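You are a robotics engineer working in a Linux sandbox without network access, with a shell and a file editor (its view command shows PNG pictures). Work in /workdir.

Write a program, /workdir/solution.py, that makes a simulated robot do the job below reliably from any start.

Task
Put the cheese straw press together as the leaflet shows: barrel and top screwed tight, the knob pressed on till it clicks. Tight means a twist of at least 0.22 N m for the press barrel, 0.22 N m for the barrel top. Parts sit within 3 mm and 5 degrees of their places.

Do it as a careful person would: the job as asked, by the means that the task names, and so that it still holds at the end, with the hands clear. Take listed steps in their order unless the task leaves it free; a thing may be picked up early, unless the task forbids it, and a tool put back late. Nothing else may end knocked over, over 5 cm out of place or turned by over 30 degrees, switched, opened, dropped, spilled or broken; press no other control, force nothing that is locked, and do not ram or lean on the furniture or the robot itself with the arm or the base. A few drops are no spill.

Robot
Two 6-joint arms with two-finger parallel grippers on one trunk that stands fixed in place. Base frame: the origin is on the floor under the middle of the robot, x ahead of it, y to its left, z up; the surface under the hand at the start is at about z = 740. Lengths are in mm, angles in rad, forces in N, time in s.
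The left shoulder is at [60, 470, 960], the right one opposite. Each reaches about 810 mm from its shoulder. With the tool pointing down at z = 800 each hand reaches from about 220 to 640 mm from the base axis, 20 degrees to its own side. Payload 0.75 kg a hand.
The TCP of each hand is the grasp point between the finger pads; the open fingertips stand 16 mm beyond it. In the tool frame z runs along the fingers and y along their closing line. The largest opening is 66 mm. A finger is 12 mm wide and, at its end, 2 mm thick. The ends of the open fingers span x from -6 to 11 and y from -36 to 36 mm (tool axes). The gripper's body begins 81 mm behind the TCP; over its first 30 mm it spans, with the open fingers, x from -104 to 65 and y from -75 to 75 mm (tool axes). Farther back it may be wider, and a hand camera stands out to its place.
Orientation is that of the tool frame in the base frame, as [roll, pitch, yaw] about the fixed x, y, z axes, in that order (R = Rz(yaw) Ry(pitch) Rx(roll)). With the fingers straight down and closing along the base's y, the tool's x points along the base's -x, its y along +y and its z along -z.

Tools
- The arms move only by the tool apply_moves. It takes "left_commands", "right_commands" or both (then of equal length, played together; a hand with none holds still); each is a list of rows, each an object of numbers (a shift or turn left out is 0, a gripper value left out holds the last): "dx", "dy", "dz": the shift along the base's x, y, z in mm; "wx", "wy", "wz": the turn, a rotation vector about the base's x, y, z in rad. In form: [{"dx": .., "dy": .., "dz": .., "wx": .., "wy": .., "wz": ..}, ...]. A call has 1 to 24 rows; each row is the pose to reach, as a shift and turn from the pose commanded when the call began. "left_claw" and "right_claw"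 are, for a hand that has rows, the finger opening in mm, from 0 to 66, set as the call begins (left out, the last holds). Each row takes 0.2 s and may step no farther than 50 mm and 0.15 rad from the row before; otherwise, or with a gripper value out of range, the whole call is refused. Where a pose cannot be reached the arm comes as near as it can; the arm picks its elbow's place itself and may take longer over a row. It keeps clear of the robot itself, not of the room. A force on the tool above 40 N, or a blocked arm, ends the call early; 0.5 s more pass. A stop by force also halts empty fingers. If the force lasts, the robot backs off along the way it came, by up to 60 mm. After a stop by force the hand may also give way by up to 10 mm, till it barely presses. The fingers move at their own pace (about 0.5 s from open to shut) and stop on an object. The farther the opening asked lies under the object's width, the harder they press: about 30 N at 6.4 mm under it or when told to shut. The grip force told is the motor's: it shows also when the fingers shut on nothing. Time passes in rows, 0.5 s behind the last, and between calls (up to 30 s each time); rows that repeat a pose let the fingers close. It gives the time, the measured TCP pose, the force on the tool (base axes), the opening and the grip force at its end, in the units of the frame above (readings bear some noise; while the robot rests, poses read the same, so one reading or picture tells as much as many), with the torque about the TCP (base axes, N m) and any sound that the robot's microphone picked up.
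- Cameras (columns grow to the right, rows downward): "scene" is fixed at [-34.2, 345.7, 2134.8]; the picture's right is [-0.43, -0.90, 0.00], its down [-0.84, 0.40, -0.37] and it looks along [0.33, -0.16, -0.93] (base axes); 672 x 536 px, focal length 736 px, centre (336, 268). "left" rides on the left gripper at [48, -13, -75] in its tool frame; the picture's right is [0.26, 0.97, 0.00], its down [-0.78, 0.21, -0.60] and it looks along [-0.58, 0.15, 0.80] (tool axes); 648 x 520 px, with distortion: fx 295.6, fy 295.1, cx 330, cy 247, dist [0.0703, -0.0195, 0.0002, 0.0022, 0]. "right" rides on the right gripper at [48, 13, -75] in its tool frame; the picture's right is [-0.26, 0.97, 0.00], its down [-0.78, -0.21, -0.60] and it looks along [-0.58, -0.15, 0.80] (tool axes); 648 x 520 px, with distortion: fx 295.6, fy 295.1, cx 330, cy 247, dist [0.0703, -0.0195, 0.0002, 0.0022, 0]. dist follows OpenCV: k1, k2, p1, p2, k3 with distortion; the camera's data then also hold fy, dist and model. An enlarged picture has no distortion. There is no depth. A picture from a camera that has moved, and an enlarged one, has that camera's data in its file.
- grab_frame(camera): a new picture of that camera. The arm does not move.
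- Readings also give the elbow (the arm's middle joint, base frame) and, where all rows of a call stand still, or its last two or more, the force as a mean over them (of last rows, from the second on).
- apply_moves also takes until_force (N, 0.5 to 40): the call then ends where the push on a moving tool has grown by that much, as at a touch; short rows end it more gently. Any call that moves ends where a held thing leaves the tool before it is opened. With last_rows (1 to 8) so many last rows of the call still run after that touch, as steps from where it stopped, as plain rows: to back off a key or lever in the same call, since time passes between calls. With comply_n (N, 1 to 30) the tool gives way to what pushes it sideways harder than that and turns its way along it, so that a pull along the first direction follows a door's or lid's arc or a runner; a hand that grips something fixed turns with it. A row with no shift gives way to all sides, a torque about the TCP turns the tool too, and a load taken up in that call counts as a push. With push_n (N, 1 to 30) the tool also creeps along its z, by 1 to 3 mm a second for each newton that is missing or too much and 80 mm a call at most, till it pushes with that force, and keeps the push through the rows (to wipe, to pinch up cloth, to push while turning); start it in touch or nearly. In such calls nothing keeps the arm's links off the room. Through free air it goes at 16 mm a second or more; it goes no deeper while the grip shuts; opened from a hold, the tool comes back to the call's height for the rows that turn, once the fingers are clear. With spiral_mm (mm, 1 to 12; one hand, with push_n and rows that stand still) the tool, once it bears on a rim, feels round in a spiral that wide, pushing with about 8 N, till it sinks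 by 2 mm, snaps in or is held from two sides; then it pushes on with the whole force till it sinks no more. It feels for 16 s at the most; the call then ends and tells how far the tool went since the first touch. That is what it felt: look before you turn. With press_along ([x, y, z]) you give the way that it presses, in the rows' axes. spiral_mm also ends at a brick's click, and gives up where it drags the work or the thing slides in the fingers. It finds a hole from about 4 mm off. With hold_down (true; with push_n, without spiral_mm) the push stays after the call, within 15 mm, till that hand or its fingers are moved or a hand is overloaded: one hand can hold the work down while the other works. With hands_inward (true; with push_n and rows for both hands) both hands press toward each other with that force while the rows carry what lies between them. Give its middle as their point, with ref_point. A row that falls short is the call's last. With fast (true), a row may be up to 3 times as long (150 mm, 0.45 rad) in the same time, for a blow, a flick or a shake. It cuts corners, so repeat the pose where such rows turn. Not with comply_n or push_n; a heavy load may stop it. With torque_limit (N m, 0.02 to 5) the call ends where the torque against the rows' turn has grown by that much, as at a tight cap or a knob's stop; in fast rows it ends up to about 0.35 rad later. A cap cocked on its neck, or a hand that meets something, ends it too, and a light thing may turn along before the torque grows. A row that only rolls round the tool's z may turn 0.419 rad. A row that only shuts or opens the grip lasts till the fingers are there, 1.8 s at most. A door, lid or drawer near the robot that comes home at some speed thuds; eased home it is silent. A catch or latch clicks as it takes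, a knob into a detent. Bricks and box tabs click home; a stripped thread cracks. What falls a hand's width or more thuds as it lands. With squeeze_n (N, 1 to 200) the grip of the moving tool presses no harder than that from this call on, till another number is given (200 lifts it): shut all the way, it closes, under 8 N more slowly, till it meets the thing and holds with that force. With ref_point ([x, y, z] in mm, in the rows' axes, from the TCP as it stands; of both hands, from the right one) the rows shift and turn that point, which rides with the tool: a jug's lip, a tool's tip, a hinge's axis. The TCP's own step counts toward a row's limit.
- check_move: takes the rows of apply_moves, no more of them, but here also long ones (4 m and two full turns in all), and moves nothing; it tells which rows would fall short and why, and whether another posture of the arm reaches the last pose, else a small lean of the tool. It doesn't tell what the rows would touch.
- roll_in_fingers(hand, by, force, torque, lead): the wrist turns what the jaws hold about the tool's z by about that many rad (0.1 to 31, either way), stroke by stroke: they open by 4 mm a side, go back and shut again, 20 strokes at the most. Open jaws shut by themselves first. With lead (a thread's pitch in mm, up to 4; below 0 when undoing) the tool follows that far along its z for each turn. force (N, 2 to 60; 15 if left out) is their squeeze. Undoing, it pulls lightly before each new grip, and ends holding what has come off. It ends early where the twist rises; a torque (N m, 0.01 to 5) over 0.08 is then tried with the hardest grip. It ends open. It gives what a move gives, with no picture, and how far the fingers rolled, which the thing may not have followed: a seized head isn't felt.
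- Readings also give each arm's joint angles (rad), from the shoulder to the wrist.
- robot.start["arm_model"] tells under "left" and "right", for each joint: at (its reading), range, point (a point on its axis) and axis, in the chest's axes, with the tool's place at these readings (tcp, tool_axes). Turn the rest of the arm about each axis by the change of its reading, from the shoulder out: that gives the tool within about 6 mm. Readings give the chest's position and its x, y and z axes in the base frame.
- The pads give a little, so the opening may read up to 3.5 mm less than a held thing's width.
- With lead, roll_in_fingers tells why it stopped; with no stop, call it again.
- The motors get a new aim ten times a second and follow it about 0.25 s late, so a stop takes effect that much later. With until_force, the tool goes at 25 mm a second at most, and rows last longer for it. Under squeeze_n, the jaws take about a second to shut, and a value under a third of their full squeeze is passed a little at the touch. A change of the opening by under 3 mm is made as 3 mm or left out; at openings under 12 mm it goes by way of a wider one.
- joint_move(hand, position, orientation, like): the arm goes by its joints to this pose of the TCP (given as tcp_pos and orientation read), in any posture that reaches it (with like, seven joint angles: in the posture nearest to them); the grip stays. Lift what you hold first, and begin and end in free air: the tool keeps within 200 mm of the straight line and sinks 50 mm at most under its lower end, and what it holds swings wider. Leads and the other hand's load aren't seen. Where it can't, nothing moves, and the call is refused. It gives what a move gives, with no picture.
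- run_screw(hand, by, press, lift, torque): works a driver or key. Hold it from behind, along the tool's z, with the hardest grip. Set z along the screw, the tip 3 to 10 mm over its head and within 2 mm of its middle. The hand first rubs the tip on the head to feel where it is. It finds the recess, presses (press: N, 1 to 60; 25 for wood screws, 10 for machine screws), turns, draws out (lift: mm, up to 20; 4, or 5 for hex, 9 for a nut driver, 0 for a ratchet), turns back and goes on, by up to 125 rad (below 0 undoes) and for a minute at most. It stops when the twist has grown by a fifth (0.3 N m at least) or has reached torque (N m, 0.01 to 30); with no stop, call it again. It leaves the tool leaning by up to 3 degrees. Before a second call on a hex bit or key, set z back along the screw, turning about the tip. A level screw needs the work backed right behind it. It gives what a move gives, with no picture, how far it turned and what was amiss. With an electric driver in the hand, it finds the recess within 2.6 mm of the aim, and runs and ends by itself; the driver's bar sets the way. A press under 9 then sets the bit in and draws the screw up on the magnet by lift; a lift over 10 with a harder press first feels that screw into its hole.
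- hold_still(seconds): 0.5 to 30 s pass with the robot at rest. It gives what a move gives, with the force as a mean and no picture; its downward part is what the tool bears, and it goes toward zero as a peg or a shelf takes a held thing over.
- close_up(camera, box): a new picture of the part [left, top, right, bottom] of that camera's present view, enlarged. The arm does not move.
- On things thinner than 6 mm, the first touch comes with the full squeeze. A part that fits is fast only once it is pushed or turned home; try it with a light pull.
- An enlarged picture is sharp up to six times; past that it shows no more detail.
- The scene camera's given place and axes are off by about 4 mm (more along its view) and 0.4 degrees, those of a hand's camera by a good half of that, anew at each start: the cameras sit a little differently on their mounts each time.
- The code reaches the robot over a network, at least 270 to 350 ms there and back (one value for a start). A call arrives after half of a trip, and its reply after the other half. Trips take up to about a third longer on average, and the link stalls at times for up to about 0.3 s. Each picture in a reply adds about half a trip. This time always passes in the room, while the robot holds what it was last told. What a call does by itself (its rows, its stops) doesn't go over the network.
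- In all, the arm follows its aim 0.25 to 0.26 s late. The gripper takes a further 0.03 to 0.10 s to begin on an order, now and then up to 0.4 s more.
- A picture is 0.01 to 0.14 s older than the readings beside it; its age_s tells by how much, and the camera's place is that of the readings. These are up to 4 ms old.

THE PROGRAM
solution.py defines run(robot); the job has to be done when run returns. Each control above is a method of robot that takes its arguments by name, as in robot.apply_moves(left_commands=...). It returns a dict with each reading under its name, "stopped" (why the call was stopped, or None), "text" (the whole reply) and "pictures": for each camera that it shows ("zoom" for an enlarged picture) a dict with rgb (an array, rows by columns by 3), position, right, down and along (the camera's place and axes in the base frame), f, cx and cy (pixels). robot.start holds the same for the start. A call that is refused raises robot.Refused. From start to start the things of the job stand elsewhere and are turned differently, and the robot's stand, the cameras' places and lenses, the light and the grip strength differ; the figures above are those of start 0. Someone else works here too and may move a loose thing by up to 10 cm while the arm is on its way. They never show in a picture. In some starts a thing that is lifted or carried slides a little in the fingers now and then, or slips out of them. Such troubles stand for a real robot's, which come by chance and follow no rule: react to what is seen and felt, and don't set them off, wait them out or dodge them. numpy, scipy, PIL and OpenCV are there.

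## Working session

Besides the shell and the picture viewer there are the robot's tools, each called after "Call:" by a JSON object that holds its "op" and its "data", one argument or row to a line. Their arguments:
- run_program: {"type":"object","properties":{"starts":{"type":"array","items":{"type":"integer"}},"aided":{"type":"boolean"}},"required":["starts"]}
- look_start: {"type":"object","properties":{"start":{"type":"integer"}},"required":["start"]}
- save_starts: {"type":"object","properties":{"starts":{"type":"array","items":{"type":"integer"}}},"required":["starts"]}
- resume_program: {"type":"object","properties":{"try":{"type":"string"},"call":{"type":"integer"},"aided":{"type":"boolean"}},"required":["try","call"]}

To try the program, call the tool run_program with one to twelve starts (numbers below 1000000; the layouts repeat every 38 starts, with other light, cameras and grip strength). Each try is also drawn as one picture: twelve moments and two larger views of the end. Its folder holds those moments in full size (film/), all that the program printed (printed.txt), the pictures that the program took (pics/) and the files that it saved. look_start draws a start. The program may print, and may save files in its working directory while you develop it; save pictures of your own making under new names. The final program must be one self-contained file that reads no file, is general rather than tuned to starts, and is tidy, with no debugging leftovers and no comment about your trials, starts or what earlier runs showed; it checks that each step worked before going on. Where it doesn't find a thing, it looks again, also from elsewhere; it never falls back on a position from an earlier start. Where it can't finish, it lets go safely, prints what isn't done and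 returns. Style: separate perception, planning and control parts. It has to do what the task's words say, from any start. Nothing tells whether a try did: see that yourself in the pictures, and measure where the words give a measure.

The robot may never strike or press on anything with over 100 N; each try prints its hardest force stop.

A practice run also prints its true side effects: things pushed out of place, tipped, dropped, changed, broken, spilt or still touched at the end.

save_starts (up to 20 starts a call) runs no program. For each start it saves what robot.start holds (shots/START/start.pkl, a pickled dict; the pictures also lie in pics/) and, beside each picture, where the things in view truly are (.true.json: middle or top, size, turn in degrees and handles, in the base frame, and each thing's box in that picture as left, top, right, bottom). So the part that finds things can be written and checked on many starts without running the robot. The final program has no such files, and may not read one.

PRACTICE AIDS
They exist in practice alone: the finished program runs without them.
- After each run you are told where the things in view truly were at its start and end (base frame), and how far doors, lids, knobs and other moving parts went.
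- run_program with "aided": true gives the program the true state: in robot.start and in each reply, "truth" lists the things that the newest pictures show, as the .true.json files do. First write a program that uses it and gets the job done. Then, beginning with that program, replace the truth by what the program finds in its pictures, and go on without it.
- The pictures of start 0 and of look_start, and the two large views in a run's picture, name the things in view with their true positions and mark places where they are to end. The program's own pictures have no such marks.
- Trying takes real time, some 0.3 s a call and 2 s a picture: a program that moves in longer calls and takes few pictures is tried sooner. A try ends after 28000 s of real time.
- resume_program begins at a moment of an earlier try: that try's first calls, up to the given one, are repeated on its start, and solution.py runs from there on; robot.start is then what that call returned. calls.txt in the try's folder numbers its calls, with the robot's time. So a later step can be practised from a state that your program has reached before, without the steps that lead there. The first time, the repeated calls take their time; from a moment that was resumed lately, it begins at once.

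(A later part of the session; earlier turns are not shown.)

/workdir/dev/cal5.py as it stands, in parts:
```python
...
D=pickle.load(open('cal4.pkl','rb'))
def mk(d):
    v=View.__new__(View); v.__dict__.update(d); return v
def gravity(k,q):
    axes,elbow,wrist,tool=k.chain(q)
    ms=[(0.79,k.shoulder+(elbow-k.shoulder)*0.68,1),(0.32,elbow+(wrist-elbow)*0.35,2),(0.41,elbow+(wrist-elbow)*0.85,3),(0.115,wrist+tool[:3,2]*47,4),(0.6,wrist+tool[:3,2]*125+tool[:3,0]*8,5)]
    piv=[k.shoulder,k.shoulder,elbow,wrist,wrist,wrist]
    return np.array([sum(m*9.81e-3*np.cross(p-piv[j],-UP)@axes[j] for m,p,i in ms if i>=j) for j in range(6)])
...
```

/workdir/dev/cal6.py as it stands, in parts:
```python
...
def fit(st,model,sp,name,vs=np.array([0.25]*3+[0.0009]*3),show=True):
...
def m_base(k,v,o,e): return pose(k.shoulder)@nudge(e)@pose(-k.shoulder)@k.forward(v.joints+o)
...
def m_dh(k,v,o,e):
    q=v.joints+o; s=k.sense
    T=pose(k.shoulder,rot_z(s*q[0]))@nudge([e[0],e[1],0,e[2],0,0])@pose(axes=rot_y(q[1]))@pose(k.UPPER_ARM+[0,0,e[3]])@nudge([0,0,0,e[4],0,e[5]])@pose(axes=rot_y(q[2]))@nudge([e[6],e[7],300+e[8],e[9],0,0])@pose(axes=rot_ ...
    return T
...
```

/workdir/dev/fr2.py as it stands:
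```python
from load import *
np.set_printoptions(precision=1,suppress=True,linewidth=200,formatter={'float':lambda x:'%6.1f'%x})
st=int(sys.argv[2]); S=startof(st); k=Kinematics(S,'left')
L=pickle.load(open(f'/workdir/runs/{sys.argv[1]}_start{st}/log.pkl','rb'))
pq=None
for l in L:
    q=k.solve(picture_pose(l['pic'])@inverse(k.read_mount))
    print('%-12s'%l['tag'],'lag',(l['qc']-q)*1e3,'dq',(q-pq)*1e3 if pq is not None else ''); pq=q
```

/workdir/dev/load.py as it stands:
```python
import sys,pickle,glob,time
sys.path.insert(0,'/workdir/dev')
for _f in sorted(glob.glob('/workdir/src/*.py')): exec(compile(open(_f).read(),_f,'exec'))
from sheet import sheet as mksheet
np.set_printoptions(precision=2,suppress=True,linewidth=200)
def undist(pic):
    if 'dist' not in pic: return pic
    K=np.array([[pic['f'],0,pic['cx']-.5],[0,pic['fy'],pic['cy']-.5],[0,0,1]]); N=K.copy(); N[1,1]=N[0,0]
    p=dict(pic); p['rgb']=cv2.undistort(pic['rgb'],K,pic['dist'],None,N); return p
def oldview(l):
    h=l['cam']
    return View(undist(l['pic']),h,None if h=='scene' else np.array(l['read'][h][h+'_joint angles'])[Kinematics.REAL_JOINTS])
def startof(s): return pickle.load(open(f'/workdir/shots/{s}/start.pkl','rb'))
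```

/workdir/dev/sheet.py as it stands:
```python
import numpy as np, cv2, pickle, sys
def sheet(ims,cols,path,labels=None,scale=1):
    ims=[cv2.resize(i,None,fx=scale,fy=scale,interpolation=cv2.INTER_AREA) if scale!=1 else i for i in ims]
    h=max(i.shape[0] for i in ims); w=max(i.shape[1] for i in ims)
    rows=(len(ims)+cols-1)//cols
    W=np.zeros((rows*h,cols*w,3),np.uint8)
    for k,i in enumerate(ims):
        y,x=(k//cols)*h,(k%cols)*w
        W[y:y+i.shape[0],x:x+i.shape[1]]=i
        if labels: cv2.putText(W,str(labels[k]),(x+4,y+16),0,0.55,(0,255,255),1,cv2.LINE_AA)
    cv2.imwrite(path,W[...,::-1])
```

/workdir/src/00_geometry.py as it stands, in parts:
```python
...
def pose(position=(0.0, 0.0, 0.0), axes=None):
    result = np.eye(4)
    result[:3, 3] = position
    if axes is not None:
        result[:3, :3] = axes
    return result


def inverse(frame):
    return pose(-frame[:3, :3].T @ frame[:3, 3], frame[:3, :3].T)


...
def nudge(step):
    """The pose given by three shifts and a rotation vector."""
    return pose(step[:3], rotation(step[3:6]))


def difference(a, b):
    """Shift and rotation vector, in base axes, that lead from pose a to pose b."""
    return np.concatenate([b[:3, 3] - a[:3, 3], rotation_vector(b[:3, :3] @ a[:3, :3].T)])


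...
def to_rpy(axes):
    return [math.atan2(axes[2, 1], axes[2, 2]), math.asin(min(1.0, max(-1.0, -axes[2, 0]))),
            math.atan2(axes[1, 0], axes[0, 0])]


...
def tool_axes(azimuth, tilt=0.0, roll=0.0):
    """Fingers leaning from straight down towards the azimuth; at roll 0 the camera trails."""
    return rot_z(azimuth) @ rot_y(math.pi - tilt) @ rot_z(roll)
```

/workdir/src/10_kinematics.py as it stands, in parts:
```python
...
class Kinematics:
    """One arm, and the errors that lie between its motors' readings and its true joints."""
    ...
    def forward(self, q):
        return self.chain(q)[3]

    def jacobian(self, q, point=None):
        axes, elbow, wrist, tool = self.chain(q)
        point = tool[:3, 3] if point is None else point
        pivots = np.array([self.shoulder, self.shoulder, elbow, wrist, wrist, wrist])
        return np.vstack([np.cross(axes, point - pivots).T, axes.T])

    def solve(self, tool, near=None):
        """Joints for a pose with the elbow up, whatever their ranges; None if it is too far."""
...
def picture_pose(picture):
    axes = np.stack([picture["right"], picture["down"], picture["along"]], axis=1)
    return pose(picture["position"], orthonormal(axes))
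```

```bash
cd /workdir/dev; python fr2.py 008 0
```

```text
first        lag [   2.4  -32.6   -2.7   -0.4   -1.3   -3.3] dq 
ramp8        lag [   1.8  -24.5   -2.0    2.5    2.7   -0.5] dq [   8.7   -0.0    7.3    5.1    4.0    5.3]
ramp8        lag [   2.1  -15.8    2.1    4.9    1.8    2.1] dq [   7.6   -0.7    3.9    5.6    8.9    5.3]
ramp8        lag [   1.9   -7.5    0.2   -0.4    2.2    4.9] dq [   8.3   -0.3    9.9   13.3    7.6    5.2]
ramp8        lag [   4.5   -3.7    1.8    1.3    1.9   10.2] dq [   5.3    4.2    6.4    6.4    8.4    2.8]
ramp8        lag [   2.2   -2.6   -2.4   -2.1    0.9    1.7] dq [  10.4    6.9   12.2   11.4    9.0   16.4]
ramp8        lag [   3.9   -3.1    4.1   -1.2    2.1    4.9] dq [   6.3    8.5    1.5    7.1    6.8    4.8]
ramp1        lag [   2.3   -2.6   -2.8   -0.4    3.4    4.6] dq [   2.5    0.5    7.9    0.1   -0.3    1.3]
ramp1        lag [   3.4   -2.1   -3.3    0.6    3.7    6.2] dq [  -0.0    0.5    1.4   -0.0    0.6   -0.5]
ramp1        lag [   1.9   -2.5   -3.4    1.1    2.1    5.4] dq [   2.5    1.3    1.2    0.5    2.6    1.8]
ramp1        lag [   2.6   -1.8   -3.2    2.1    2.9    6.4] dq [   0.3    0.4    0.8    0.0    0.2    0.0]
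ramp1        lag [   2.4   -1.9   -4.4   -2.2    3.4    3.8] dq [   1.2    1.1    2.2    5.4    0.5    3.6]
ramp1        lag [   3.0   -3.2   -3.6   -1.7    2.4    5.1] dq [   0.4    2.3    0.2    0.4    2.0   -0.3]
ramp1        lag [   3.7   -3.2   -2.3   -0.2   -0.0    5.5] dq [   0.3    1.0   -0.3   -0.5    3.4    0.6]
ramp1        lag [   2.5   -4.3   -2.2    0.9    1.4    4.5] dq [   2.2    2.1    0.9   -0.0   -0.4    2.0]
ramp1        lag [   0.6   -3.8   -2.0    1.9    3.6    3.1] dq [   2.9    0.5    0.8   -0.1   -1.2    2.4]
ramp1        lag [   1.2   -4.6   -2.7    3.0    4.5    3.7] dq [   0.4    1.9    1.7   -0.1    0.1    0.3]
ramp1        lag [  -0.4   -3.0   -3.5    3.9    5.3    2.5] dq [   2.6   -0.7    1.8    0.1    0.2    2.3]
ramp1        lag [   0.8   -3.7   -3.5   -1.6    6.1    2.7] dq [  -0.2    1.7    0.9    6.5    0.2    0.8]
ramp1        lag [   1.0   -5.7   -2.5   -0.2    7.6    3.5] dq [   0.8    3.0    0.1   -0.3   -0.5    0.2]
ramp1        lag [   1.4   -5.3   -2.0    0.8    8.1    4.3] dq [   0.5    0.7    0.5    0.0    0.5    0.2]
ramp1        lag [   2.4   -3.2   -4.4    1.8    8.7    5.0] dq [   0.1   -1.2    3.4    0.0    0.4    0.3]
ramp1        lag [   0.9   -3.9   -4.5    2.8    4.9    3.8] dq [   2.5    1.7    1.2   -0.1    4.8    2.2]
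ramp1        lag [   1.6   -3.9   -3.5    3.9    5.6    4.7] dq [   0.3    1.0   -0.1   -0.0    0.3    0.0]
ramp1        lag [   2.5   -5.0   -3.5   -1.4    6.1    3.4] dq [   0.1    2.0    1.0    6.3    0.5    2.3]
ramp1        lag [   2.9   -3.6   -3.7    0.1    3.8    3.5] dq [   0.6   -0.4    1.2   -0.5    3.3    0.9]
ramp1        lag [   3.3   -3.1   -3.3    1.1    4.8    4.3] dq [   0.5    0.5    0.6   -0.0    0.1    0.2]
ramp1        lag [   2.1   -4.7   -1.9    1.6    4.9    3.9] dq [   2.2    2.6   -0.4    0.5    0.9    1.4]
ramp1        lag [   2.8   -4.2   -1.7    2.6    5.7    4.9] dq [   0.3    0.4    0.7   -0.0    0.2   -0.0]
ramp2        lag [   1.9   -2.9   -2.2   -2.2    7.2   -2.0] dq [   2.9    0.7    2.5    6.8    0.4    8.9]
ramp2        lag [   3.1   -4.6   -2.1   -0.0    1.0   -0.4] dq [   0.8    3.7    1.9   -0.2    8.2    0.4]
ramp2        lag [   3.3   -4.6   -0.1    1.9    2.5   -0.1] dq [   1.8    2.0    0.0    0.1    0.5    1.7]
ramp2        lag [   1.7   -2.6   -1.7    4.0    4.4   -1.8] dq [   3.6    0.0    3.6   -0.1    0.1    3.8]
ramp2        lag [   3.7   -0.6   -3.5   -1.0    5.4    0.9] dq [  -0.0   -0.1    3.8    7.1    1.0   -0.8]
ramp2        lag [   3.6   -3.7   -1.4    1.4   -0.2    0.3] dq [   2.0    5.1   -0.0   -0.4    7.5    2.7]
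ramp2        lag [   3.4   -1.7   -5.1    2.8    2.6    0.8] dq [   2.2    0.0    5.6    0.6   -0.8    1.5]
ramp2        lag [   5.3   -1.7   -3.1   -1.6    3.9    3.0] dq [   0.1    2.0    0.0    6.4    0.7   -0.2]
ramp6        lag [   2.6   -5.5    0.6    4.6    1.8    0.6] dq [   8.7    9.8    2.4   -0.3    8.1    8.3]
ramp6        lag [   4.1   -4.1    0.7    2.4    1.3    5.3] dq [   4.5    4.6    5.9    8.2    6.5    1.3]
ramp6        lag [   7.4   -3.4    0.7   -1.5    3.5    5.0] dq [   2.7    5.3    5.9    9.9    3.8    6.3]
ramp6        lag [   3.3   -2.9    1.3    3.8    3.3    2.5] dq [  10.1    5.5    5.4    0.7    6.2    8.5]
ramp6        lag [   4.6   -4.0    0.6    1.1    1.7    6.6] dq [   4.7    7.1    6.7    8.7    7.6    1.9]
ramp6        lag [   2.9   -3.2    3.1    4.9    1.7   -2.6] dq [   7.6    5.2    3.5    2.1    5.9   15.2]
ramp10       lag [   5.3   -4.0    2.7   -1.3    2.9    5.8] dq [   7.6   10.8   10.4   16.3    8.8    1.5]
ramp10       lag [   2.6   -4.2   -1.0    5.0   -0.4    4.7] dq [  12.7   10.2   13.8    3.7   13.3   11.2]
ramp10       lag [   5.8   -3.0    1.9    1.4    3.4    6.0] dq [   6.8    8.7    7.1   13.6    6.2    8.6]
ramp10       lag [   3.0   -5.3    4.6    5.9    1.1    5.0] dq [  12.8   12.4    7.3    5.5   12.3   11.0]
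ramp10       lag [   5.4   -7.0   -0.5    1.5   -1.0    6.8] dq [   7.7   11.6   15.0   14.4   12.1    8.2]
ramp10       lag [   4.7   -3.2    5.8    3.3   -0.8    0.3] dq [  10.6    6.3    3.7    8.3    9.8   16.5]
ramp10       lag [  -0.6  -14.6   -4.2   -2.0   -2.2    1.2] dq [  -4.7    1.4   -0.0   -4.7   -8.6  -10.9]
ramp10       lag [  -0.9  -23.9   -7.0   -1.8   -3.6   -3.8] dq [  -9.6   -0.7   -7.2  -10.2   -8.6   -5.0]
ramp10       lag [  -1.7  -32.9   -6.3    0.7   -5.2   -3.0] dq [  -9.2   -1.0  -10.7  -12.4   -8.4  -10.8]
ramp10       lag [  -1.4  -37.0   -4.4   -5.9   -7.5   -4.4] dq [ -10.3   -6.0  -11.8   -3.4   -7.7   -8.6]
ramp10       lag [  -3.0  -35.1   -8.5   -1.0   -5.5   -2.8] dq [  -8.4  -11.9   -5.9  -14.9  -12.0  -11.6]
ramp10       lag [  -5.4  -33.1   -9.9   -0.6   -2.3   -8.5] dq [  -7.6  -12.0   -8.6  -10.5  -13.2   -4.3]
ramp1        lag [  -4.1  -33.4   -7.1   -1.0   -4.1   -8.1] dq [  -2.3   -0.7   -3.9   -0.5    0.8   -1.4]
ramp1        lag [  -3.6  -34.2   -3.4   -1.5   -4.3   -7.9] dq [  -1.5   -0.2   -4.7   -0.6   -0.8   -1.2]
ramp1        lag [  -0.0  -34.4   -4.3   -3.1   -2.0   -3.4] dq [  -4.6   -0.8   -0.1    0.6   -3.3   -5.5]
ramp1        lag [  -0.4  -33.3   -4.7   -0.3   -3.4   -4.0] dq [  -0.6   -2.1   -0.6   -3.8    0.3   -0.5]
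ramp1        lag [  -1.4  -33.5   -4.8   -1.1   -4.2   -5.0] dq [  -0.0   -0.8   -0.9   -0.2   -0.1    0.1]
ramp1        lag [   1.4  -33.6   -6.1   -2.0   -3.8   -1.9] dq [  -3.8   -0.9    0.3   -0.1   -1.4   -4.1]
ramp1        lag [   1.0  -33.7   -6.0   -3.2   -4.8   -2.7] dq [  -0.6   -0.9   -1.1    0.2   -0.0   -0.2]
ramp1        lag [   0.2  -34.7   -4.8   -1.4   -4.7   -3.8] dq [  -0.2    0.0   -2.3   -2.9   -1.1    0.1]
ramp1        lag [   3.5  -34.8   -5.4   -2.0   -4.0    0.0] dq [  -4.4   -0.9   -0.4   -0.3   -1.7   -4.8]
ramp1        lag [   2.3  -34.4   -5.4   -0.7   -4.9   -1.2] dq [   0.2   -1.5   -1.0   -2.4   -0.2    0.2]
ramp1        lag [   1.3  -35.1   -3.1   -1.6   -5.4   -3.1] dq [   0.1   -0.3   -3.2   -0.1   -0.5    0.9]
ramp1        lag [   1.8  -35.7   -2.6   -1.0   -0.8   -0.7] dq [  -1.6   -0.4   -1.5   -1.6   -5.6   -3.3]
ramp1        lag [   0.8  -35.7   -3.5   -1.8   -1.7   -1.8] dq [   0.1   -1.0   -0.1   -0.2   -0.2    0.1]
ramp1        lag [   0.1  -35.1   -5.4   -0.1   -1.6   -2.5] dq [  -0.3   -1.6    0.9   -2.7   -1.0   -0.4]
ramp1        lag [  -0.4  -35.0   -5.9   -0.8   -2.4   -3.3] dq [  -0.5   -1.1   -0.5   -0.3   -0.3   -0.1]
ramp1        lag [  -0.8  -35.2   -5.9   -1.4   -3.7   -4.3] dq [  -0.6   -0.9   -1.1   -0.3    0.4   -0.0]
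ramp20       lag [  -2.1  -34.7   -8.7    1.1   -7.3   -4.3] dq [ -18.8  -20.4  -17.1  -22.5  -16.4  -20.0]
ramp20       lag [   0.3  -36.0   -7.5   -2.4   -5.2    0.5] dq [ -22.4  -18.8  -21.2  -16.5  -22.2  -24.8]
ramp20       lag [  -0.2  -34.6  -12.2   -1.7   -4.5    0.5] dq [ -19.5  -21.4  -15.3  -20.7  -20.6  -20.0]
ramp20       lag [   0.6  -32.9  -11.6   -5.1   -0.3    1.2] dq [ -20.9  -21.7  -20.6  -16.6  -24.2  -20.7]
ramp20       lag [   0.8  -32.0  -14.5   -4.8   -0.5    4.3] dq [ -20.2  -20.9  -17.1  -20.3  -19.8  -23.2]
ramp20       lag [   0.4  -29.3  -15.2   -4.1   -3.6   -1.9] dq [ -19.6  -22.7  -19.3  -20.6  -17.0  -13.8]
```

```bash
cd /workdir/dev; cat > t.py <<'E'
from load import *
np.set_printoptions(precision=1,suppress=True,linewidth=200,formatter={'float':lambda x:'%7.2f'%x})
st=0; S=startof(st); k=Kinematics(S,'left')
L=pickle.load(open(f'/workdir/runs/008_start{st}/log.pkl','rb'))
pq=None
for l in L[6:38]+L[54:72]:
    T=picture_pose(l['pic'])@inverse(k.read_mount); C=k.forward(l['qc'])
    print('%-6s'%l['tag'],'cmd',C[:3,3],np.degrees(to_rpy(C)),'read',T[:3,3],np.degrees(to_rpy(T)),'d',difference(pq,T)*[1,1,1,1e3,1e3,1e3] if pq is not None else '',(np.array(l['r']['left_joint angles'])[[0,1,3,4,5,6]]*57.2958).round(1).tolist()); pq=T
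E
python t.py
```

```text
ramp8  cmd [ 387.78  285.51  965.19] [-178.60    3.54  140.83] read [ 389.81  285.82  965.28] [-178.59    3.73  140.80] d  [28.1, 4.0, 103.6, 2.2, 69.1, -11.9]
ramp1  cmd [ 387.08  285.25  964.52] [-178.51    3.38  140.85] read [ 387.36  286.03  962.75] [-178.49    3.27  140.74] d [  -2.45    0.21   -2.53    3.67    7.28   -1.18] [28.3, 4.0, 104.0, 2.2, 69.1, -11.8]
ramp1  cmd [ 386.38  284.99  963.84] [-178.42    3.22  140.87] read [ 386.89  286.30  962.12] [-178.46    3.13  140.71] d [  -0.48    0.26   -0.63    1.24    2.25   -0.55] [28.3, 4.0, 104.1, 2.2, 69.1, -11.8]
ramp1  cmd [ 385.68  284.72  963.17] [-178.33    3.06  140.89] read [ 385.62  285.80  961.25] [-178.37    2.84  140.67] d [  -1.27   -0.49   -0.87    1.94    4.85   -0.68] [28.4, 4.1, 104.2, 2.2, 69.3, -11.7]
ramp1  cmd [ 384.97  284.46  962.50] [-178.24    2.90  140.91] read [ 385.33  285.84  960.88] [-178.36    2.76  140.66] d [  -0.30    0.03   -0.37    0.64    1.23   -0.28] [28.4, 4.1, 104.2, 2.2, 69.3, -11.7]
ramp1  cmd [ 384.27  284.21  961.83] [-178.16    2.74  140.93] read [ 384.00  284.92  959.88] [-178.02    2.60  140.91] d [  -1.33   -0.91   -1.00   -2.75    5.91    4.10] [28.5, 4.2, 104.3, 2.6, 69.3, -11.5]
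ramp1  cmd [ 383.56  283.95  961.17] [-178.07    2.57  140.95] read [ 383.48  284.92  958.95] [-177.95    2.35  140.87] d [  -0.52   -0.00   -0.93    1.76    4.14   -0.69] [28.5, 4.3, 104.3, 2.5, 69.5, -11.5]
ramp1  cmd [ 382.85  283.69  960.50] [-177.98    2.41  140.97] read [ 382.93  285.19  958.64] [-177.92    2.12  140.87] d [  -0.55    0.27   -0.31    2.31    3.48    0.04] [28.6, 4.4, 104.4, 2.5, 69.6, -11.5]
ramp1  cmd [ 382.14  283.44  959.84] [-177.89    2.25  140.99] read [ 382.35  284.57  957.61] [-177.90    1.97  140.86] d [  -0.58   -0.62   -1.03    1.26    2.34   -0.21] [28.7, 4.5, 104.4, 2.5, 69.6, -11.4]
ramp1  cmd [ 381.43  283.19  959.18] [-177.81    2.09  141.01] read [ 381.83  283.66  957.20] [-177.89    1.96  140.84] d [  -0.52   -0.91   -0.41    0.09    0.13   -0.40] [28.8, 4.5, 104.4, 2.5, 69.6, -11.3]
ramp1  cmd [ 380.72  282.94  958.52] [-177.72    1.93  141.03] read [ 381.30  283.79  956.01] [-177.86    1.75  140.83] d [  -0.54    0.13   -1.18    1.85    3.18   -0.14] [28.9, 4.6, 104.5, 2.5, 69.6, -11.2]
ramp1  cmd [ 380.01  282.69  957.86] [-177.63    1.77  141.05] read [ 380.29  283.22  955.74] [-177.84    1.67  140.82] d [  -1.01   -0.57   -0.27    0.55    1.35   -0.31] [29.0, 4.7, 104.6, 2.5, 69.6, -11.1]
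ramp1  cmd [ 379.30  282.45  957.21] [-177.55    1.61  141.06] read [ 379.46  282.36  954.89] [-177.46    1.57  141.00] d [  -0.83   -0.85   -0.85   -3.96    5.52    3.10] [29.0, 4.7, 104.7, 2.9, 69.6, -11.1]
ramp1  cmd [ 378.58  282.20  956.56] [-177.46    1.44  141.08] read [ 379.39  282.15  953.76] [-177.45    1.42  140.97] d [  -0.07   -0.22   -1.13    1.55    2.13   -0.67] [29.0, 4.8, 104.7, 2.9, 69.6, -11.1]
ramp1  cmd [ 377.87  281.96  955.91] [-177.38    1.28  141.10] read [ 379.07  282.09  953.38] [-177.44    1.32  140.94] d [  -0.32   -0.06   -0.38    0.78    1.44   -0.40] [29.1, 4.9, 104.8, 2.9, 69.6, -11.1]
ramp1  cmd [ 377.15  281.72  955.26] [-177.29    1.12  141.12] read [ 378.11  282.59  952.85] [-177.41    1.18  140.96] d [  -0.96    0.50   -0.53    1.25    2.28    0.25] [29.1, 4.9, 104.9, 2.9, 69.6, -11.0]
ramp1  cmd [ 376.43  281.48  954.62] [-177.21    0.95  141.14] read [ 376.49  282.44  951.87] [-177.33    0.74  140.93] d [  -1.62   -0.15   -0.98    3.76    6.81   -0.56] [29.2, 4.9, 105.1, 2.9, 69.8, -10.9]
ramp1  cmd [ 375.71  281.24  953.97] [-177.12    0.79  141.15] read [ 376.41  282.38  951.51] [-177.32    0.67  140.91] d [  -0.08   -0.06   -0.36    0.63    1.06   -0.26] [29.3, 5.0, 105.1, 2.9, 69.8, -10.9]
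ramp1  cmd [ 374.99  281.00  953.33] [-177.04    0.63  141.17] read [ 375.46  281.51  950.54] [-176.95    0.52  141.17] d [  -0.95   -0.87   -0.98   -3.41    6.12    4.37] [29.3, 5.1, 105.1, 3.2, 69.9, -10.7]
ramp1  cmd [ 374.26  280.77  952.69] [-176.96    0.47  141.19] read [ 374.50  281.89  950.34] [-176.93    0.28  141.16] d [  -0.96    0.38   -0.20    2.42    3.41   -0.08] [29.3, 5.1, 105.1, 3.2, 70.1, -10.7]
ramp1  cmd [ 373.54  280.54  952.05] [-176.87    0.30  141.20] read [ 374.22  281.82  949.98] [-176.92    0.21  141.14] d [  -0.28   -0.07   -0.36    0.59    1.04   -0.31] [29.3, 5.2, 105.1, 3.2, 70.1, -10.7]
ramp1  cmd [ 372.82  280.31  951.42] [-176.79    0.14  141.22] read [ 373.67  281.08  949.13] [-176.87    0.04  141.10] d [  -0.54   -0.74   -0.85    1.18    3.01   -0.74] [29.4, 5.3, 105.2, 3.2, 70.1, -10.6]
ramp1  cmd [ 372.09  280.08  950.79] [-176.71   -0.03  141.24] read [ 373.38  281.11  948.76] [-176.85   -0.04  141.08] d [  -0.30    0.04   -0.37    0.69    1.22   -0.33] [29.5, 5.3, 105.2, 3.2, 70.2, -10.6]
ramp2  cmd [ 370.64  279.62  949.53] [-176.55   -0.35  141.27] read [ 371.46  279.50  947.86] [-176.46   -0.22  141.56] d [  -1.91   -1.61   -0.90   -3.42    6.77    8.36] [29.6, 5.3, 105.4, 3.6, 70.2, -10.1]
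ramp2  cmd [ 369.18  279.18  948.27] [-176.39   -0.68  141.30] read [ 369.33  280.38  946.01] [-176.34   -1.01  141.51] d [  -2.13    0.88   -1.85    6.84   12.08   -0.93] [29.6, 5.6, 105.4, 3.6, 70.7, -10.1]
ramp2  cmd [ 367.71  278.73  947.03] [-176.23   -1.01  141.33] read [ 368.85  279.87  945.29] [-176.31   -1.16  141.50] d [  -0.48   -0.51   -0.72    1.25    2.26   -0.18] [29.8, 5.6, 105.4, 3.6, 70.7, -10.0]
ramp2  cmd [ 366.24  278.30  945.80] [-176.07   -1.34  141.36] read [ 367.21  279.34  944.31] [-176.29   -1.38  141.50] d [  -1.65   -0.53   -0.98    2.18    3.30    0.07] [30.0, 5.7, 105.6, 3.6, 70.7, -9.8]
ramp2  cmd [ 364.77  277.88  944.57] [-175.91   -1.68  141.39] read [ 365.38  278.84  943.40] [-175.87   -1.59  141.59] d [  -1.82   -0.49   -0.91   -3.42    7.37    1.75] [30.0, 5.7, 105.8, 4.0, 70.8, -9.8]
ramp2  cmd [ 363.29  277.46  943.35] [-175.76   -2.01  141.42] read [ 363.65  279.05  941.62] [-175.78   -2.32  141.58] d [  -1.74    0.21   -1.77    6.64   10.93   -0.02] [30.1, 6.0, 105.9, 4.0, 71.1, -9.7]
ramp2  cmd [ 361.81  277.04  942.14] [-175.60   -2.34  141.45] read [ 361.79  279.10  940.10] [-175.72   -2.60  141.56] d [  -1.86    0.05   -1.52    2.14    4.55   -0.41] [30.2, 6.0, 106.1, 4.0, 71.1, -9.6]
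ramp2  cmd [ 360.33  276.64  940.94] [-175.45   -2.67  141.48] read [ 361.03  278.08  939.48] [-175.36   -2.70  141.66] d [  -0.76   -1.02   -0.62   -3.82    5.32    2.04] [30.2, 6.1, 106.2, 4.4, 71.2, -9.6]
ramp6  cmd [ 355.85  275.46  937.39] [-175.00   -3.68  141.56] read [ 357.13  276.80  935.49] [-175.22   -3.89  141.59] d [  -3.90   -1.28   -4.00   11.06   17.74   -1.09] [30.8, 6.6, 106.3, 4.4, 71.6, -9.1]
ramp10 cmd [ 332.99  270.49  920.77] [-172.96   -8.79  141.88] read [ 327.42  271.77  907.51] [-172.76  -11.43  142.01] d [ -29.71   -5.03  -27.98   47.90  129.72   13.03] [32.9, 9.9, 108.7, 6.4, 73.6, -6.9]
ramp1  cmd [ 333.77  270.63  921.30] [-173.02   -8.61  141.87] read [ 328.91  271.82  908.64] [-172.79  -11.20  142.05] d [   1.49    0.05    1.12   -2.02   -3.41    0.62] [32.8, 9.9, 108.5, 6.4, 73.6, -7.0]
ramp1  cmd [ 334.54  270.77  921.82] [-173.09   -8.44  141.86] read [ 330.73  271.38  909.72] [-172.84  -10.87  142.06] d [   1.82   -0.44    1.08   -2.88   -5.06    0.11] [32.7, 9.9, 108.3, 6.4, 73.6, -7.0]
ramp1  cmd [ 335.31  270.92  922.35] [-173.15   -8.27  141.85] read [ 332.19  272.17  909.87] [-172.78  -10.60  142.05] d [   1.46    0.79    0.15   -3.75   -3.20   -0.10] [32.4, 9.8, 108.2, 6.4, 73.4, -7.3]
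ramp1  cmd [ 336.08  271.06  922.88] [-173.21   -8.10  141.84] read [ 332.87  272.85  910.65] [-172.99  -10.48  141.99] d [   0.68    0.68    0.78    1.46   -3.76   -1.61] [32.4, 9.7, 108.2, 6.2, 73.4, -7.4]
ramp1  cmd [ 336.85  271.21  923.41] [-173.28   -7.92  141.83] read [ 333.21  272.68  911.11] [-173.01  -10.38  142.00] d [   0.33   -0.17    0.46   -0.83   -1.62    0.03] [32.4, 9.7, 108.1, 6.2, 73.4, -7.4]
ramp1  cmd [ 337.62  271.36  923.94] [-173.34   -7.75  141.82] read [ 334.15  273.63  911.29] [-172.98  -10.23  141.98] d [   0.94    0.95    0.18   -1.80   -1.73   -0.16] [32.2, 9.6, 108.1, 6.2, 73.4, -7.6]
ramp1  cmd [ 338.39  271.51  924.48] [-173.41   -7.58  141.81] read [ 334.59  273.54  911.86] [-172.98  -10.12  142.01] d [   0.44   -0.09    0.57   -1.28   -1.64    0.48] [32.2, 9.6, 108.0, 6.2, 73.3, -7.6]
ramp1  cmd [ 339.16  271.66  925.02] [-173.47   -7.41  141.80] read [ 335.72  273.54  912.27] [-173.15   -9.94  141.99] d [   1.13    0.01    0.41    0.42   -4.21   -0.99] [32.1, 9.5, 108.0, 6.0, 73.2, -7.6]
ramp1  cmd [ 339.92  271.82  925.56] [-173.54   -7.24  141.79] read [ 337.03  274.55  912.58] [-173.15   -9.74  141.96] d [   1.31    1.01    0.31   -2.21   -2.61   -0.36] [31.9, 9.5, 107.9, 6.0, 73.2, -7.9]
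ramp1  cmd [ 340.69  271.98  926.10] [-173.61   -7.07  141.78] read [ 337.58  274.66  913.27] [-173.29   -9.61  141.93] d [   0.56    0.11    0.69    0.43   -3.36   -1.04] [31.9, 9.5, 107.8, 5.9, 73.2, -7.9]
ramp1  cmd [ 341.46  272.13  926.64] [-173.67   -6.90  141.77] read [ 338.58  274.03  914.10] [-173.33   -9.39  141.98] d [   1.00   -0.63    0.83   -1.86   -3.45    0.80] [31.9, 9.4, 107.7, 5.8, 73.1, -7.8]
ramp1  cmd [ 342.22  272.29  927.19] [-173.74   -6.73  141.76] read [ 340.43  273.92  914.37] [-173.44   -8.95  141.89] d [   1.85   -0.11    0.27   -3.13   -7.20   -1.91] [31.8, 9.4, 107.6, 5.7, 72.8, -8.0]
ramp1  cmd [ 342.98  272.46  927.74] [-173.81   -6.56  141.75] read [ 340.52  273.88  914.71] [-173.46   -8.89  141.89] d [   0.09   -0.04    0.34   -0.45   -1.12   -0.05] [31.8, 9.3, 107.6, 5.7, 72.8, -8.0]
ramp1  cmd [ 343.75  272.62  928.29] [-173.87   -6.39  141.74] read [ 340.83  274.43  914.97] [-173.61   -8.80  141.84] d [   0.31    0.55    0.26    1.10   -2.79   -1.17] [31.8, 9.3, 107.6, 5.6, 72.7, -8.0]
ramp1  cmd [ 344.51  272.78  928.84] [-173.94   -6.21  141.73] read [ 341.17  274.48  915.44] [-173.64   -8.70  141.86] d [   0.34    0.05    0.46   -0.72   -1.69    0.21] [31.8, 9.2, 107.6, 5.6, 72.7, -8.0]
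ramp1  cmd [ 345.27  272.95  929.40] [-174.01   -6.04  141.72] read [ 341.60  274.55  915.99] [-173.66   -8.61  141.89] d [   0.43    0.07    0.56   -0.58   -1.49    0.45] [31.7, 9.2, 107.5, 5.6, 72.7, -8.0]
ramp20 cmd [ 360.33  276.64  940.94] [-175.45   -2.67  141.48] read [ 355.59  278.79  926.48] [-175.11   -5.58  141.53] d [  13.99    4.25   10.49  -13.07  -56.98   -9.48] [30.7, 8.0, 106.6, 4.3, 71.8, -9.2]
```

```bash
cd /workdir/dev; cat > t.py <<'E'
from load import *
np.set_printoptions(precision=1,suppress=True,linewidth=200,formatter={'float':lambda x:'%6.2f'%x})
st=0; S=startof(st); k=Kinematics(S,'left')
L=pickle.load(open(f'/workdir/runs/008_start{st}/log.pkl','rb'))
Q=np.array([k.solve(picture_pose(l['pic'])@inverse(k.read_mount)) for l in L]); C=np.array([l['qc'] for l in L])
for a,b in ((4,49),(52,77)):
    lag=(C-Q)[a:b]*1e3; x=C[a:b,0]; lag-=np.polyval(np.polyfit(x,lag,1),x[:,None])
    print(lag.std(0)); print(np.corrcoef(lag.T))
    E=np.array([k.jacobian(q)@l for q,l in zip(Q[a:b],lag)])*[1e-3,1e-3,1e-3,1,1,1]; print(E.std(0)); print(np.corrcoef(E.T))
for l,q in list(zip(L,Q))[5:30]:
    r=l['r']; T=picture_pose(l['pic'])@inverse(k.read_mount)
    print(np.array(r['left_tcp_pos'])-T[:3,3],np.degrees(np.array(r['left_joint angles'])[[0,1,3,4,5,6]]-q), r['left_mean force'], r['left_torque'])
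E
python t.py
```

```text
[  1.28   1.16   1.97   1.98   2.09   2.56]
[[  1.00   0.27   0.27  -0.53  -0.31   0.36]
 [  0.27   1.00  -0.11  -0.16  -0.05  -0.17]
 [  0.27  -0.11   1.00   0.05  -0.29   0.09]
 [ -0.53  -0.16   0.05   1.00  -0.04  -0.10]
 [ -0.31  -0.05  -0.29  -0.04   1.00  -0.10]
 [  0.36  -0.17   0.09  -0.10  -0.10   1.00]]
[  0.60   0.47   0.61   2.13   2.35   2.61]
[[  1.00  -0.33   0.63  -0.37  -0.82   0.02]
 [ -0.33   1.00  -0.06   0.54   0.44  -0.14]
 [  0.63  -0.06   1.00  -0.38  -0.50   0.22]
 [ -0.37   0.54  -0.38   1.00   0.24  -0.39]
 [ -0.82   0.44  -0.50   0.24   1.00   0.05]
 [  0.02  -0.14   0.22  -0.39   0.05   1.00]]
[  1.96   1.14   1.84   1.46   1.75   2.26]
[[  1.00  -0.29   0.60  -0.16   0.14   0.79]
 [ -0.29   1.00  -0.34   0.07   0.14  -0.54]
 [  0.60  -0.34   1.00  -0.03   0.21   0.30]
 [ -0.16   0.07  -0.03   1.00   0.00  -0.21]
 [  0.14   0.14   0.21   0.00   1.00   0.17]
 [  0.79  -0.54   0.30  -0.21   0.17   1.00]]
[  0.91   0.48   0.46   1.94   2.58   1.47]
[[  1.00   0.13   0.53  -0.67  -0.77   0.26]
 [  0.13   1.00  -0.21   0.27   0.24  -0.18]
 [  0.53  -0.21   1.00  -0.64  -0.65   0.74]
 [ -0.67   0.27  -0.64   1.00   0.59  -0.51]
 [ -0.77   0.24  -0.65   0.59   1.00  -0.27]
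 [  0.26  -0.18   0.74  -0.51  -0.27   1.00]]
[  0.30  -0.29  -0.08] [  0.08   0.06  -0.16  -0.07   0.16  -0.00] [-0.23, 0.59, 0.94] [-0.09, -0.06, 0.01]
[ -0.01  -0.12   0.12] [  0.01   0.09  -0.08  -0.08   0.06   0.01] [0.18, 0.06, 1.19] [-0.07, -0.09, -0.04]
[  0.14  -0.33   0.05] [  0.09   0.06  -0.13  -0.08   0.07   0.05] [0.43, 0.18, 0.94] [-0.01, -0.08, -0.01]
[  0.01  -0.70  -0.22] [  0.09   0.03  -0.10  -0.08   0.04   0.08] [0.58, 0.06, 1.65] [0.04, 0.06, 0.0]
[  0.18  -0.40   0.35] [  0.07   0.07  -0.05  -0.11   0.12   0.09] [-0.44, 0.75, 1.09] [-0.02, -0.02, 0.01]
[  0.17  -0.44   0.32] [  0.05   0.05  -0.09  -0.11   0.10   0.09] [0.37, 0.28, 1.42] [0.0, 0.0, 0.01]
[  0.10  -0.32   0.22] [  0.04   0.05  -0.16  -0.02   0.08   0.06] [-0.49, 0.27, 1.06] [-0.03, -0.08, 0.0]
[  0.12  -0.42   0.35] [  0.01   0.03  -0.17  -0.10   0.13   0.08] [-0.68, 0.85, 0.85] [-0.05, -0.03, 0.0]
[ -0.03  -0.39   0.16] [  0.11   0.09  -0.04  -0.07   0.05   0.04] [-1.08, 1.1, 0.56] [-0.07, -0.09, 0.0]
[  0.15  -0.27   0.19] [  0.10   0.08  -0.09  -0.07   0.08   0.04] [-0.14, 0.65, 1.09] [0.06, 0.06, -0.01]
[  0.07  -0.16   0.20] [  0.05   0.05  -0.14  -0.07   0.15   0.02] [0.29, -0.06, 1.6] [0.06, 0.08, 0.0]
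[  0.20  -0.29   0.29] [  0.08   0.00  -0.12  -0.06   0.14   0.11] [-0.83, 0.53, 0.89] [-0.06, -0.07, 0.0]
[  0.41  -0.62   0.06] [  0.05   0.16  -0.11  -0.07   0.13   0.04] [0.56, 0.15, 1.65] [-0.04, 0.04, -0.02]
[  0.24  -0.56   0.01] [  0.06   0.06  -0.11  -0.04   0.11  -0.01] [-0.17, 0.26, 0.93] [0.0, -0.04, -0.04]
[ -0.09  -0.05   0.44] [  0.01   0.00  -0.11  -0.02   0.14  -0.02] [-0.76, 0.58, 0.66] [-0.05, -0.08, -0.01]
[ -0.17   0.11   0.42] [  0.10   0.08  -0.03  -0.02   0.11  -0.03] [0.26, 0.1, 1.73] [0.0, 0.0, 0.02]
[  0.09  -0.39   0.05] [  0.09   0.15  -0.10  -0.02   0.09   0.07] [0.73, 0.25, 1.41] [-0.05, -0.06, 0.0]
[ -0.09  -0.34  -0.07] [  0.07   0.05   0.00  -0.01  -0.01   0.06] [-0.55, 0.75, 0.8] [-0.09, -0.1, -0.02]
[ -0.21  -0.38  -0.01] [  0.11   0.05   0.01  -0.01  -0.03   0.05] [-1.2, 1.04, 0.71] [-0.01, -0.05, 0.0]
[  0.04  -0.41   0.06] [  0.10   0.04  -0.05  -0.09   0.06   0.09] [-1.19, 0.55, 0.25] [0.03, -0.12, 0.03]
[  0.20  -0.49  -0.14] [  0.07   0.06  -0.12  -0.06   0.04   0.04] [-0.9, 0.73, 0.68] [-0.09, -0.08, 0.0]
[  0.28  -0.42   0.02] [  0.03   0.15  -0.16  -0.06   0.04   0.03] [0.14, 0.37, 0.95] [-0.05, 0.0, -0.02]
[  0.03  -0.18  -0.13] [  0.02   0.11  -0.02  -0.08  -0.01   0.06] [-0.71, 0.74, 0.72] [-0.07, -0.12, 0.01]
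[  0.02  -0.21  -0.06] [  0.12   0.09  -0.06  -0.08   0.09   0.06] [-0.1, 0.45, 0.93] [-0.06, -0.07, -0.02]
[ -0.06  -0.30  -0.16] [  0.07   0.05   0.02  -0.07   0.07   0.07] [0.75, -0.16, 1.27] [0.06, -0.06, -0.03]
```

```bash
cd /workdir/dev; cat > cal7.py <<'E'
from cal6 import *
a=.01
G={}
def g(k,v):
    key=v.joints.tobytes()
    if key not in G: G[key]=gravity(k,v.joints)
    return G[key]
def m_bg(k,v,o,e): return m_base(k,v,o+g(k,v)*np.r_[0,e[6:11]],e[:6])
def m_bdh(k,v,o,e): return pose(k.shoulder)@nudge(e[:6])@pose(-k.shoulder)@m_dh(k,v,o,e[6:])
def m_bs(k,v,o,e): return m_base(k,v,o+e[6:12]*v.joints,e[:6])
vs=np.array([0.15]*3+[0.0004]*3)
for m,sp in ((m_base,[3,3,3,a,a,a]),(m_bg,[3,3,3,a,a,a,.002,.002,.01,.01,.01]),(m_bs,[3,3,3,a,a,a]+[a]*6),(m_bdh,[3,3,3,a,a,a,1,1,a,1,a,a,1,1,1,a,1,a,1,1,a])):
    for st in (18,5,0): fit(st,m,np.array(sp),m.__name__,vs)
E
python cal7.py
```

```text
m_base 18 cost 340 slack L [0.14 0.13 0.14 0.02 0.02 0.03] R [0.08 0.15 0.13 0.02 0.01 0.01] scene [-0.87  1.9  -1.14 -0.14  0.16 -0.16] lean 29.84
     left [-0.46 -0.5  -0.48  2.46 -1.22  2.69] [-1.15 -0.05 -2.32] [-0.09  0.56  0.1  -0.02  0.97  0.06]
     right [ 0.21  0.15 -0.21 -1.63  0.63  3.46] [ 0.72 -1.78 -1.28] [ 0.32 -0.33  0.14 -0.18 -0.21  0.02]
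m_base 5 cost 643 slack L [0.08 0.08 0.13 0.01 0.01 0.01] R [0.23 0.22 0.18 0.04 0.05 0.04] scene [-4.57  0.69  6.2  -0.07 -0.05  0.71] lean 30.27
     left [ 0.16  0.12 -0.01  1.27 -1.16  0.12] [-0.51  3.04 -0.28] [-0.94  0.45  0.33 -0.09  0.36  0.01]
     right [-1.1   0.1  -0.31  1.6   3.67  0.62] [-0.92 -0.23 -0.56] [ 1.64 -0.97 -0.03  0.07  0.85 -0.11]
m_base 0 cost 165 slack L [0.09 0.08 0.09 0.01 0.01 0.02] R [0.09 0.08 0.13 0.01 0.01 0.01] scene [-1.87 -0.37  2.23 -0.   -0.03  0.29] lean 29.82
     left [ 1.34  0.25 -0.02 -4.22 -0.04  3.61] [ 0.79 -1.22 -7.2 ] [-0.57 -1.03  0.15  0.56 -0.89 -0.16]
     right [ 0.21 -0.19 -0.27 -1.22  1.45 -2.64] [-3.51  1.27 -1.9 ] [ 0.33  0.76 -0.08 -0.26  0.12  0.02]
m_bg 18 cost 329 slack L [0.14 0.13 0.14 0.02 0.02 0.04] R [0.07 0.14 0.14 0.01 0.01 0.01] scene [-0.78  1.96 -1.13 -0.13  0.16 -0.16] lean 29.84
     left [-0.46 -0.5  -0.31  2.46 -1.22  2.71] [-1.15 -0.07 -2.3 ] [-0.08  0.59  0.09 -0.02  0.91  0.06  0.01 -0.4   0.06  0.13  0.03]
     right [ 0.22  0.28 -0.15 -1.63  0.65  3.46] [ 0.74 -1.79 -1.33] [ 0.3  -0.35  0.16 -0.18 -0.19  0.02 -0.1  -0.27 -0.01  0.01 -0.26]
m_bg 5 cost 632 slack L [0.07 0.08 0.13 0.01 0.01 0.01] R [0.22 0.23 0.17 0.05 0.04 0.04] scene [-4.4   0.52  5.84 -0.09 -0.05  0.73] lean 30.29
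     left [ 0.17  0.18 -0.06  1.27 -1.17  0.12] [-0.52  2.98 -0.25] [-0.95  0.48  0.29 -0.12  0.36  0.   -0.02  0.09  0.07 -0.02 -0.31]
     right [-1.11  0.25  0.26  1.63  3.64  0.59] [-1.13 -0.34 -0.38] [ 1.61 -0.99 -0.03  0.26  0.61 -0.11  0.03 -1.34  0.28  0.18  0.34]
m_bg 0 cost 144 slack L [0.09 0.07 0.09 0.01 0.01 0.02] R [0.09 0.08 0.12 0.01 0.01 0.01] scene [-1.86 -0.44  2.37 -0.02 -0.04  0.28] lean 29.83
     left [ 1.33  0.19  0.05 -4.23 -0.03  3.61] [ 0.83 -1.14 -7.34] [-0.56 -1.04  0.09  0.57 -0.87 -0.16  0.03 -0.06  0.   -0.12  0.09]
     right [ 0.23 -0.07 -0.38 -1.21  1.44 -2.64] [-3.55  1.15 -1.66] [ 0.3   0.78 -0.02 -0.13  0.    0.02 -0.02  0.29  0.13 -0.03  0.1 ]
m_bs 18 cost 339 slack L [0.14 0.14 0.14 0.02 0.02 0.03] R [0.08 0.14 0.13 0.02 0.01 0.01] scene [-0.77  2.03 -1.46 -0.14  0.16 -0.16] lean 29.84
     left [-0.46 -0.46 -0.59  2.46 -1.24  2.72] [-1.16 -0.12 -2.29] [-0.09  0.64  0.1  -0.04  0.93  0.06 -0.    0.1   0.09 -0.03  0.02  0.01]
     right [ 0.19  0.19 -0.33 -1.64  0.62  3.45] [ 0.72 -1.81 -1.3 ] [ 0.31 -0.37  0.15 -0.19 -0.2   0.02  0.04  0.02  0.09 -0.    0.06  0.  ]
m_bs 5 cost 623 slack L [0.07 0.08 0.13 0.01 0.01 0.01] R [0.22 0.24 0.17 0.05 0.04 0.03] scene [-4.5   0.47  5.46 -0.09 -0.05  0.71] lean 30.28
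     left [ 0.15  0.15 -0.11  1.27 -1.18  0.12] [-0.51  2.95 -0.24] [-0.94  0.51  0.33 -0.11  0.37  0.01  0.04  0.06  0.09 -0.03  0.04  0.02]
     right [-1.11  0.19 -0.39  1.61  3.64  0.62] [-1.   -0.23 -0.34] [ 1.62 -1.03 -0.08  0.22  0.69 -0.11  0.01  0.13  0.09 -0.14  0.06 -0.06]
m_bs 0 cost 136 slack L [0.07 0.08 0.09 0.01 0.01 0.02] R [0.08 0.08 0.12 0.01 0.01 0.01] scene [-1.99 -0.49  3.6  -0.   -0.04  0.29] lean 29.82
     left [ 1.35  0.36 -0.02 -4.23 -0.08  3.62] [ 0.78 -1.17 -7.14] [-0.61 -1.04  0.17  0.55 -0.97 -0.17 -0.13 -0.06 -0.03 -0.03 -0.   -0.01]
     right [ 0.25 -0.06 -0.28 -1.21  1.47 -2.65] [-3.53  1.22 -1.57] [ 0.32  0.76 -0.04 -0.17  0.03  0.02 -0.07 -0.05 -0.04 -0.05 -0.08 -0.02]
m_bdh 18 cost 256 slack L [0.1  0.09 0.1  0.01 0.02 0.03] R [0.07 0.13 0.12 0.01 0.01 0.01] scene [-1.16  1.38 -1.1  -0.14  0.14 -0.17] lean 29.85
     left [-0.39 -0.51 -0.54  2.29 -1.16  2.73] [-1.26  0.02 -2.44] [-0.04  0.38  0.15 -0.07  1.07  0.06 -0.58 -0.04 -0.21 -0.14 -0.09 -0.05 -0.01 -0.04 -0.56 -0.3  -0.59 -0.02 -0.13 -0.1   0.  ]
     right [ 0.22  0.09 -0.15 -1.64  0.64  3.44] [ 0.73 -1.73 -1.19] [ 0.32 -0.21  0.01 -0.16 -0.2   0.03 -0.63 -0.08 -0.06  0.25  0.02  0.04 -0.39 -0.08  0.13 -0.02 -0.46  0.03  0.27  0.07 -0.04]
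m_bdh 5 cost 719 slack L [0.07 0.07 0.12 0.01 0.01 0.01] R [0.19 0.32 0.17 0.06 0.03 0.03] scene [-4.99  0.43  6.44 -0.09 -0.02  0.71] lean 30.27
     left [ 0.19  0.11  0.01  1.31 -1.16  0.13] [-0.52  3.02 -0.09] [-0.98  0.03  0.5  -0.13  0.33  0.   -0.06  0.26  0.07 -0.04 -0.04 -0.01  0.28  0.26 -0.03 -0.02 -0.23  0.03  0.07  0.05 -0.02]
     right [-0.64  0.46 -0.77  1.56  3.72  0.71] [-1.15 -0.06 -0.8 ] [ 1.72 -0.63 -0.23  0.02  1.07 -0.06 -2.63 -1.21 -0.23  1.23  0.27 -0.93 -0.75 -1.2  -1.13 -0.04 -0.61 -0.07  0.37  0.49 -0.23]
m_bdh 0 cost 123 slack L [0.08 0.06 0.08 0.01 0.01 0.02] R [0.08 0.07 0.11 0.01 0.01 0.01] scene [-2.12 -0.17  2.13 -0.   -0.02  0.29] lean 29.82
     left [ 1.35  0.29 -0.06 -4.23 -0.03  3.66] [ 0.91 -1.36 -7.06] [-0.57 -0.98  0.23  0.51 -0.88 -0.16 -0.55  0.16  0.03  0.17 -0.03 -0.03  0.75  0.16  0.41 -0.03 -0.15 -0.01 -0.13 -0.32 -0.02]
     right [ 0.27 -0.17 -0.26 -1.28  1.45 -2.69] [-3.52  1.22 -1.93] [ 0.34  0.65 -0.15 -0.17  0.16  0.03 -0.11 -0.09  0.05  0.09  0.02 -0.08  0.21 -0.09  0.52  0.05 -0.09 -0.02  0.3   0.45  0.01]
```

```bash
cd /workdir/dev; cat > t.py <<'E'
from cal5 import *
np.set_printoptions(precision=1,suppress=True,linewidth=200,formatter={'float':lambda x:'%6.1f'%x})
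for st in (18,5,0):
  S=startof(st)
  for h in HANDS:
    k=Kinematics(S,h); M=[mk(a) for a,b,c in D[st][1] if a['camera']==h]
    A=[];B=[];pq=None
    for v in M:
        qc=k.solve(pose(*v.l['cmd'][h]),v.joints); q=k.solve(v.read_frame@inverse(k.read_mount),v.joints)
        if pq is not None:
            d=qc-pq; g=gravity(k,q); Ji=np.linalg.inv(k.jacobian(q)); Rc=v.l['cmd'][h][1]
            Jd=Ji@np.block([[np.eye(3),np.zeros((3,3))],[np.zeros((3,3)),Rc*1e-3]])
            for j in range(6):
                if abs(d[j])>0.06:
                    e=np.eye(6)[j]; A.append(np.r_[e*g[j],e*np.sign(d[j]),e*np.sign(d[j])*abs(g[j]),Jd[j]*1e3]); B.append((qc-q)[j]*1e3)
        pq=qc
    A=np.array(A);B=np.array(B); x=np.linalg.solve(A.T@A+1e-3*np.eye(24),A.T@B); r=A@x-B
    print(st,h,'grav',x[:6],'width',x[6:12],'w*g',x[12:18],'off',x[18:],'res',np.array([r[A[:,6+j]!=0].std() for j in range(6)]))
print(gravity(k,k.solve(pose([450,-300,800],tool_axes(0.4)))))
E
python t.py
```

```text
18 left grav [   0.0   -3.7   -0.8  -15.1   -6.3   79.4] width [   2.9    5.9    0.8    4.6    3.4    3.1] w*g [   0.0    1.9    2.1   -8.1    6.4   78.3] off [   0.6    0.1   -7.7  -13.5   14.5    1.9] res [   2.0    2.0    3.3    3.3    3.2    4.2]Traceback (most recent call last):
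  File "/workdir/dev/t.py", line 11, in <module>
    d=qc-pq; g=gravity(k,q); Ji=np.linalg.inv(k.jacobian(q)); Rc=v.l['cmd'][h][1]
               ~~~~~~~^^^^^
  File "/workdir/dev/cal5.py", line 6, in gravity
    axes,elbow,wrist,tool=k.chain(q)
                          ~~~~~~~^^^
  File "/workdir/src/10_kinematics.py", line 42, in chain
    waist = rot_z(self.sense * q[0])
                               ~^^^
TypeError: 'NoneType' object is not subscriptable
```

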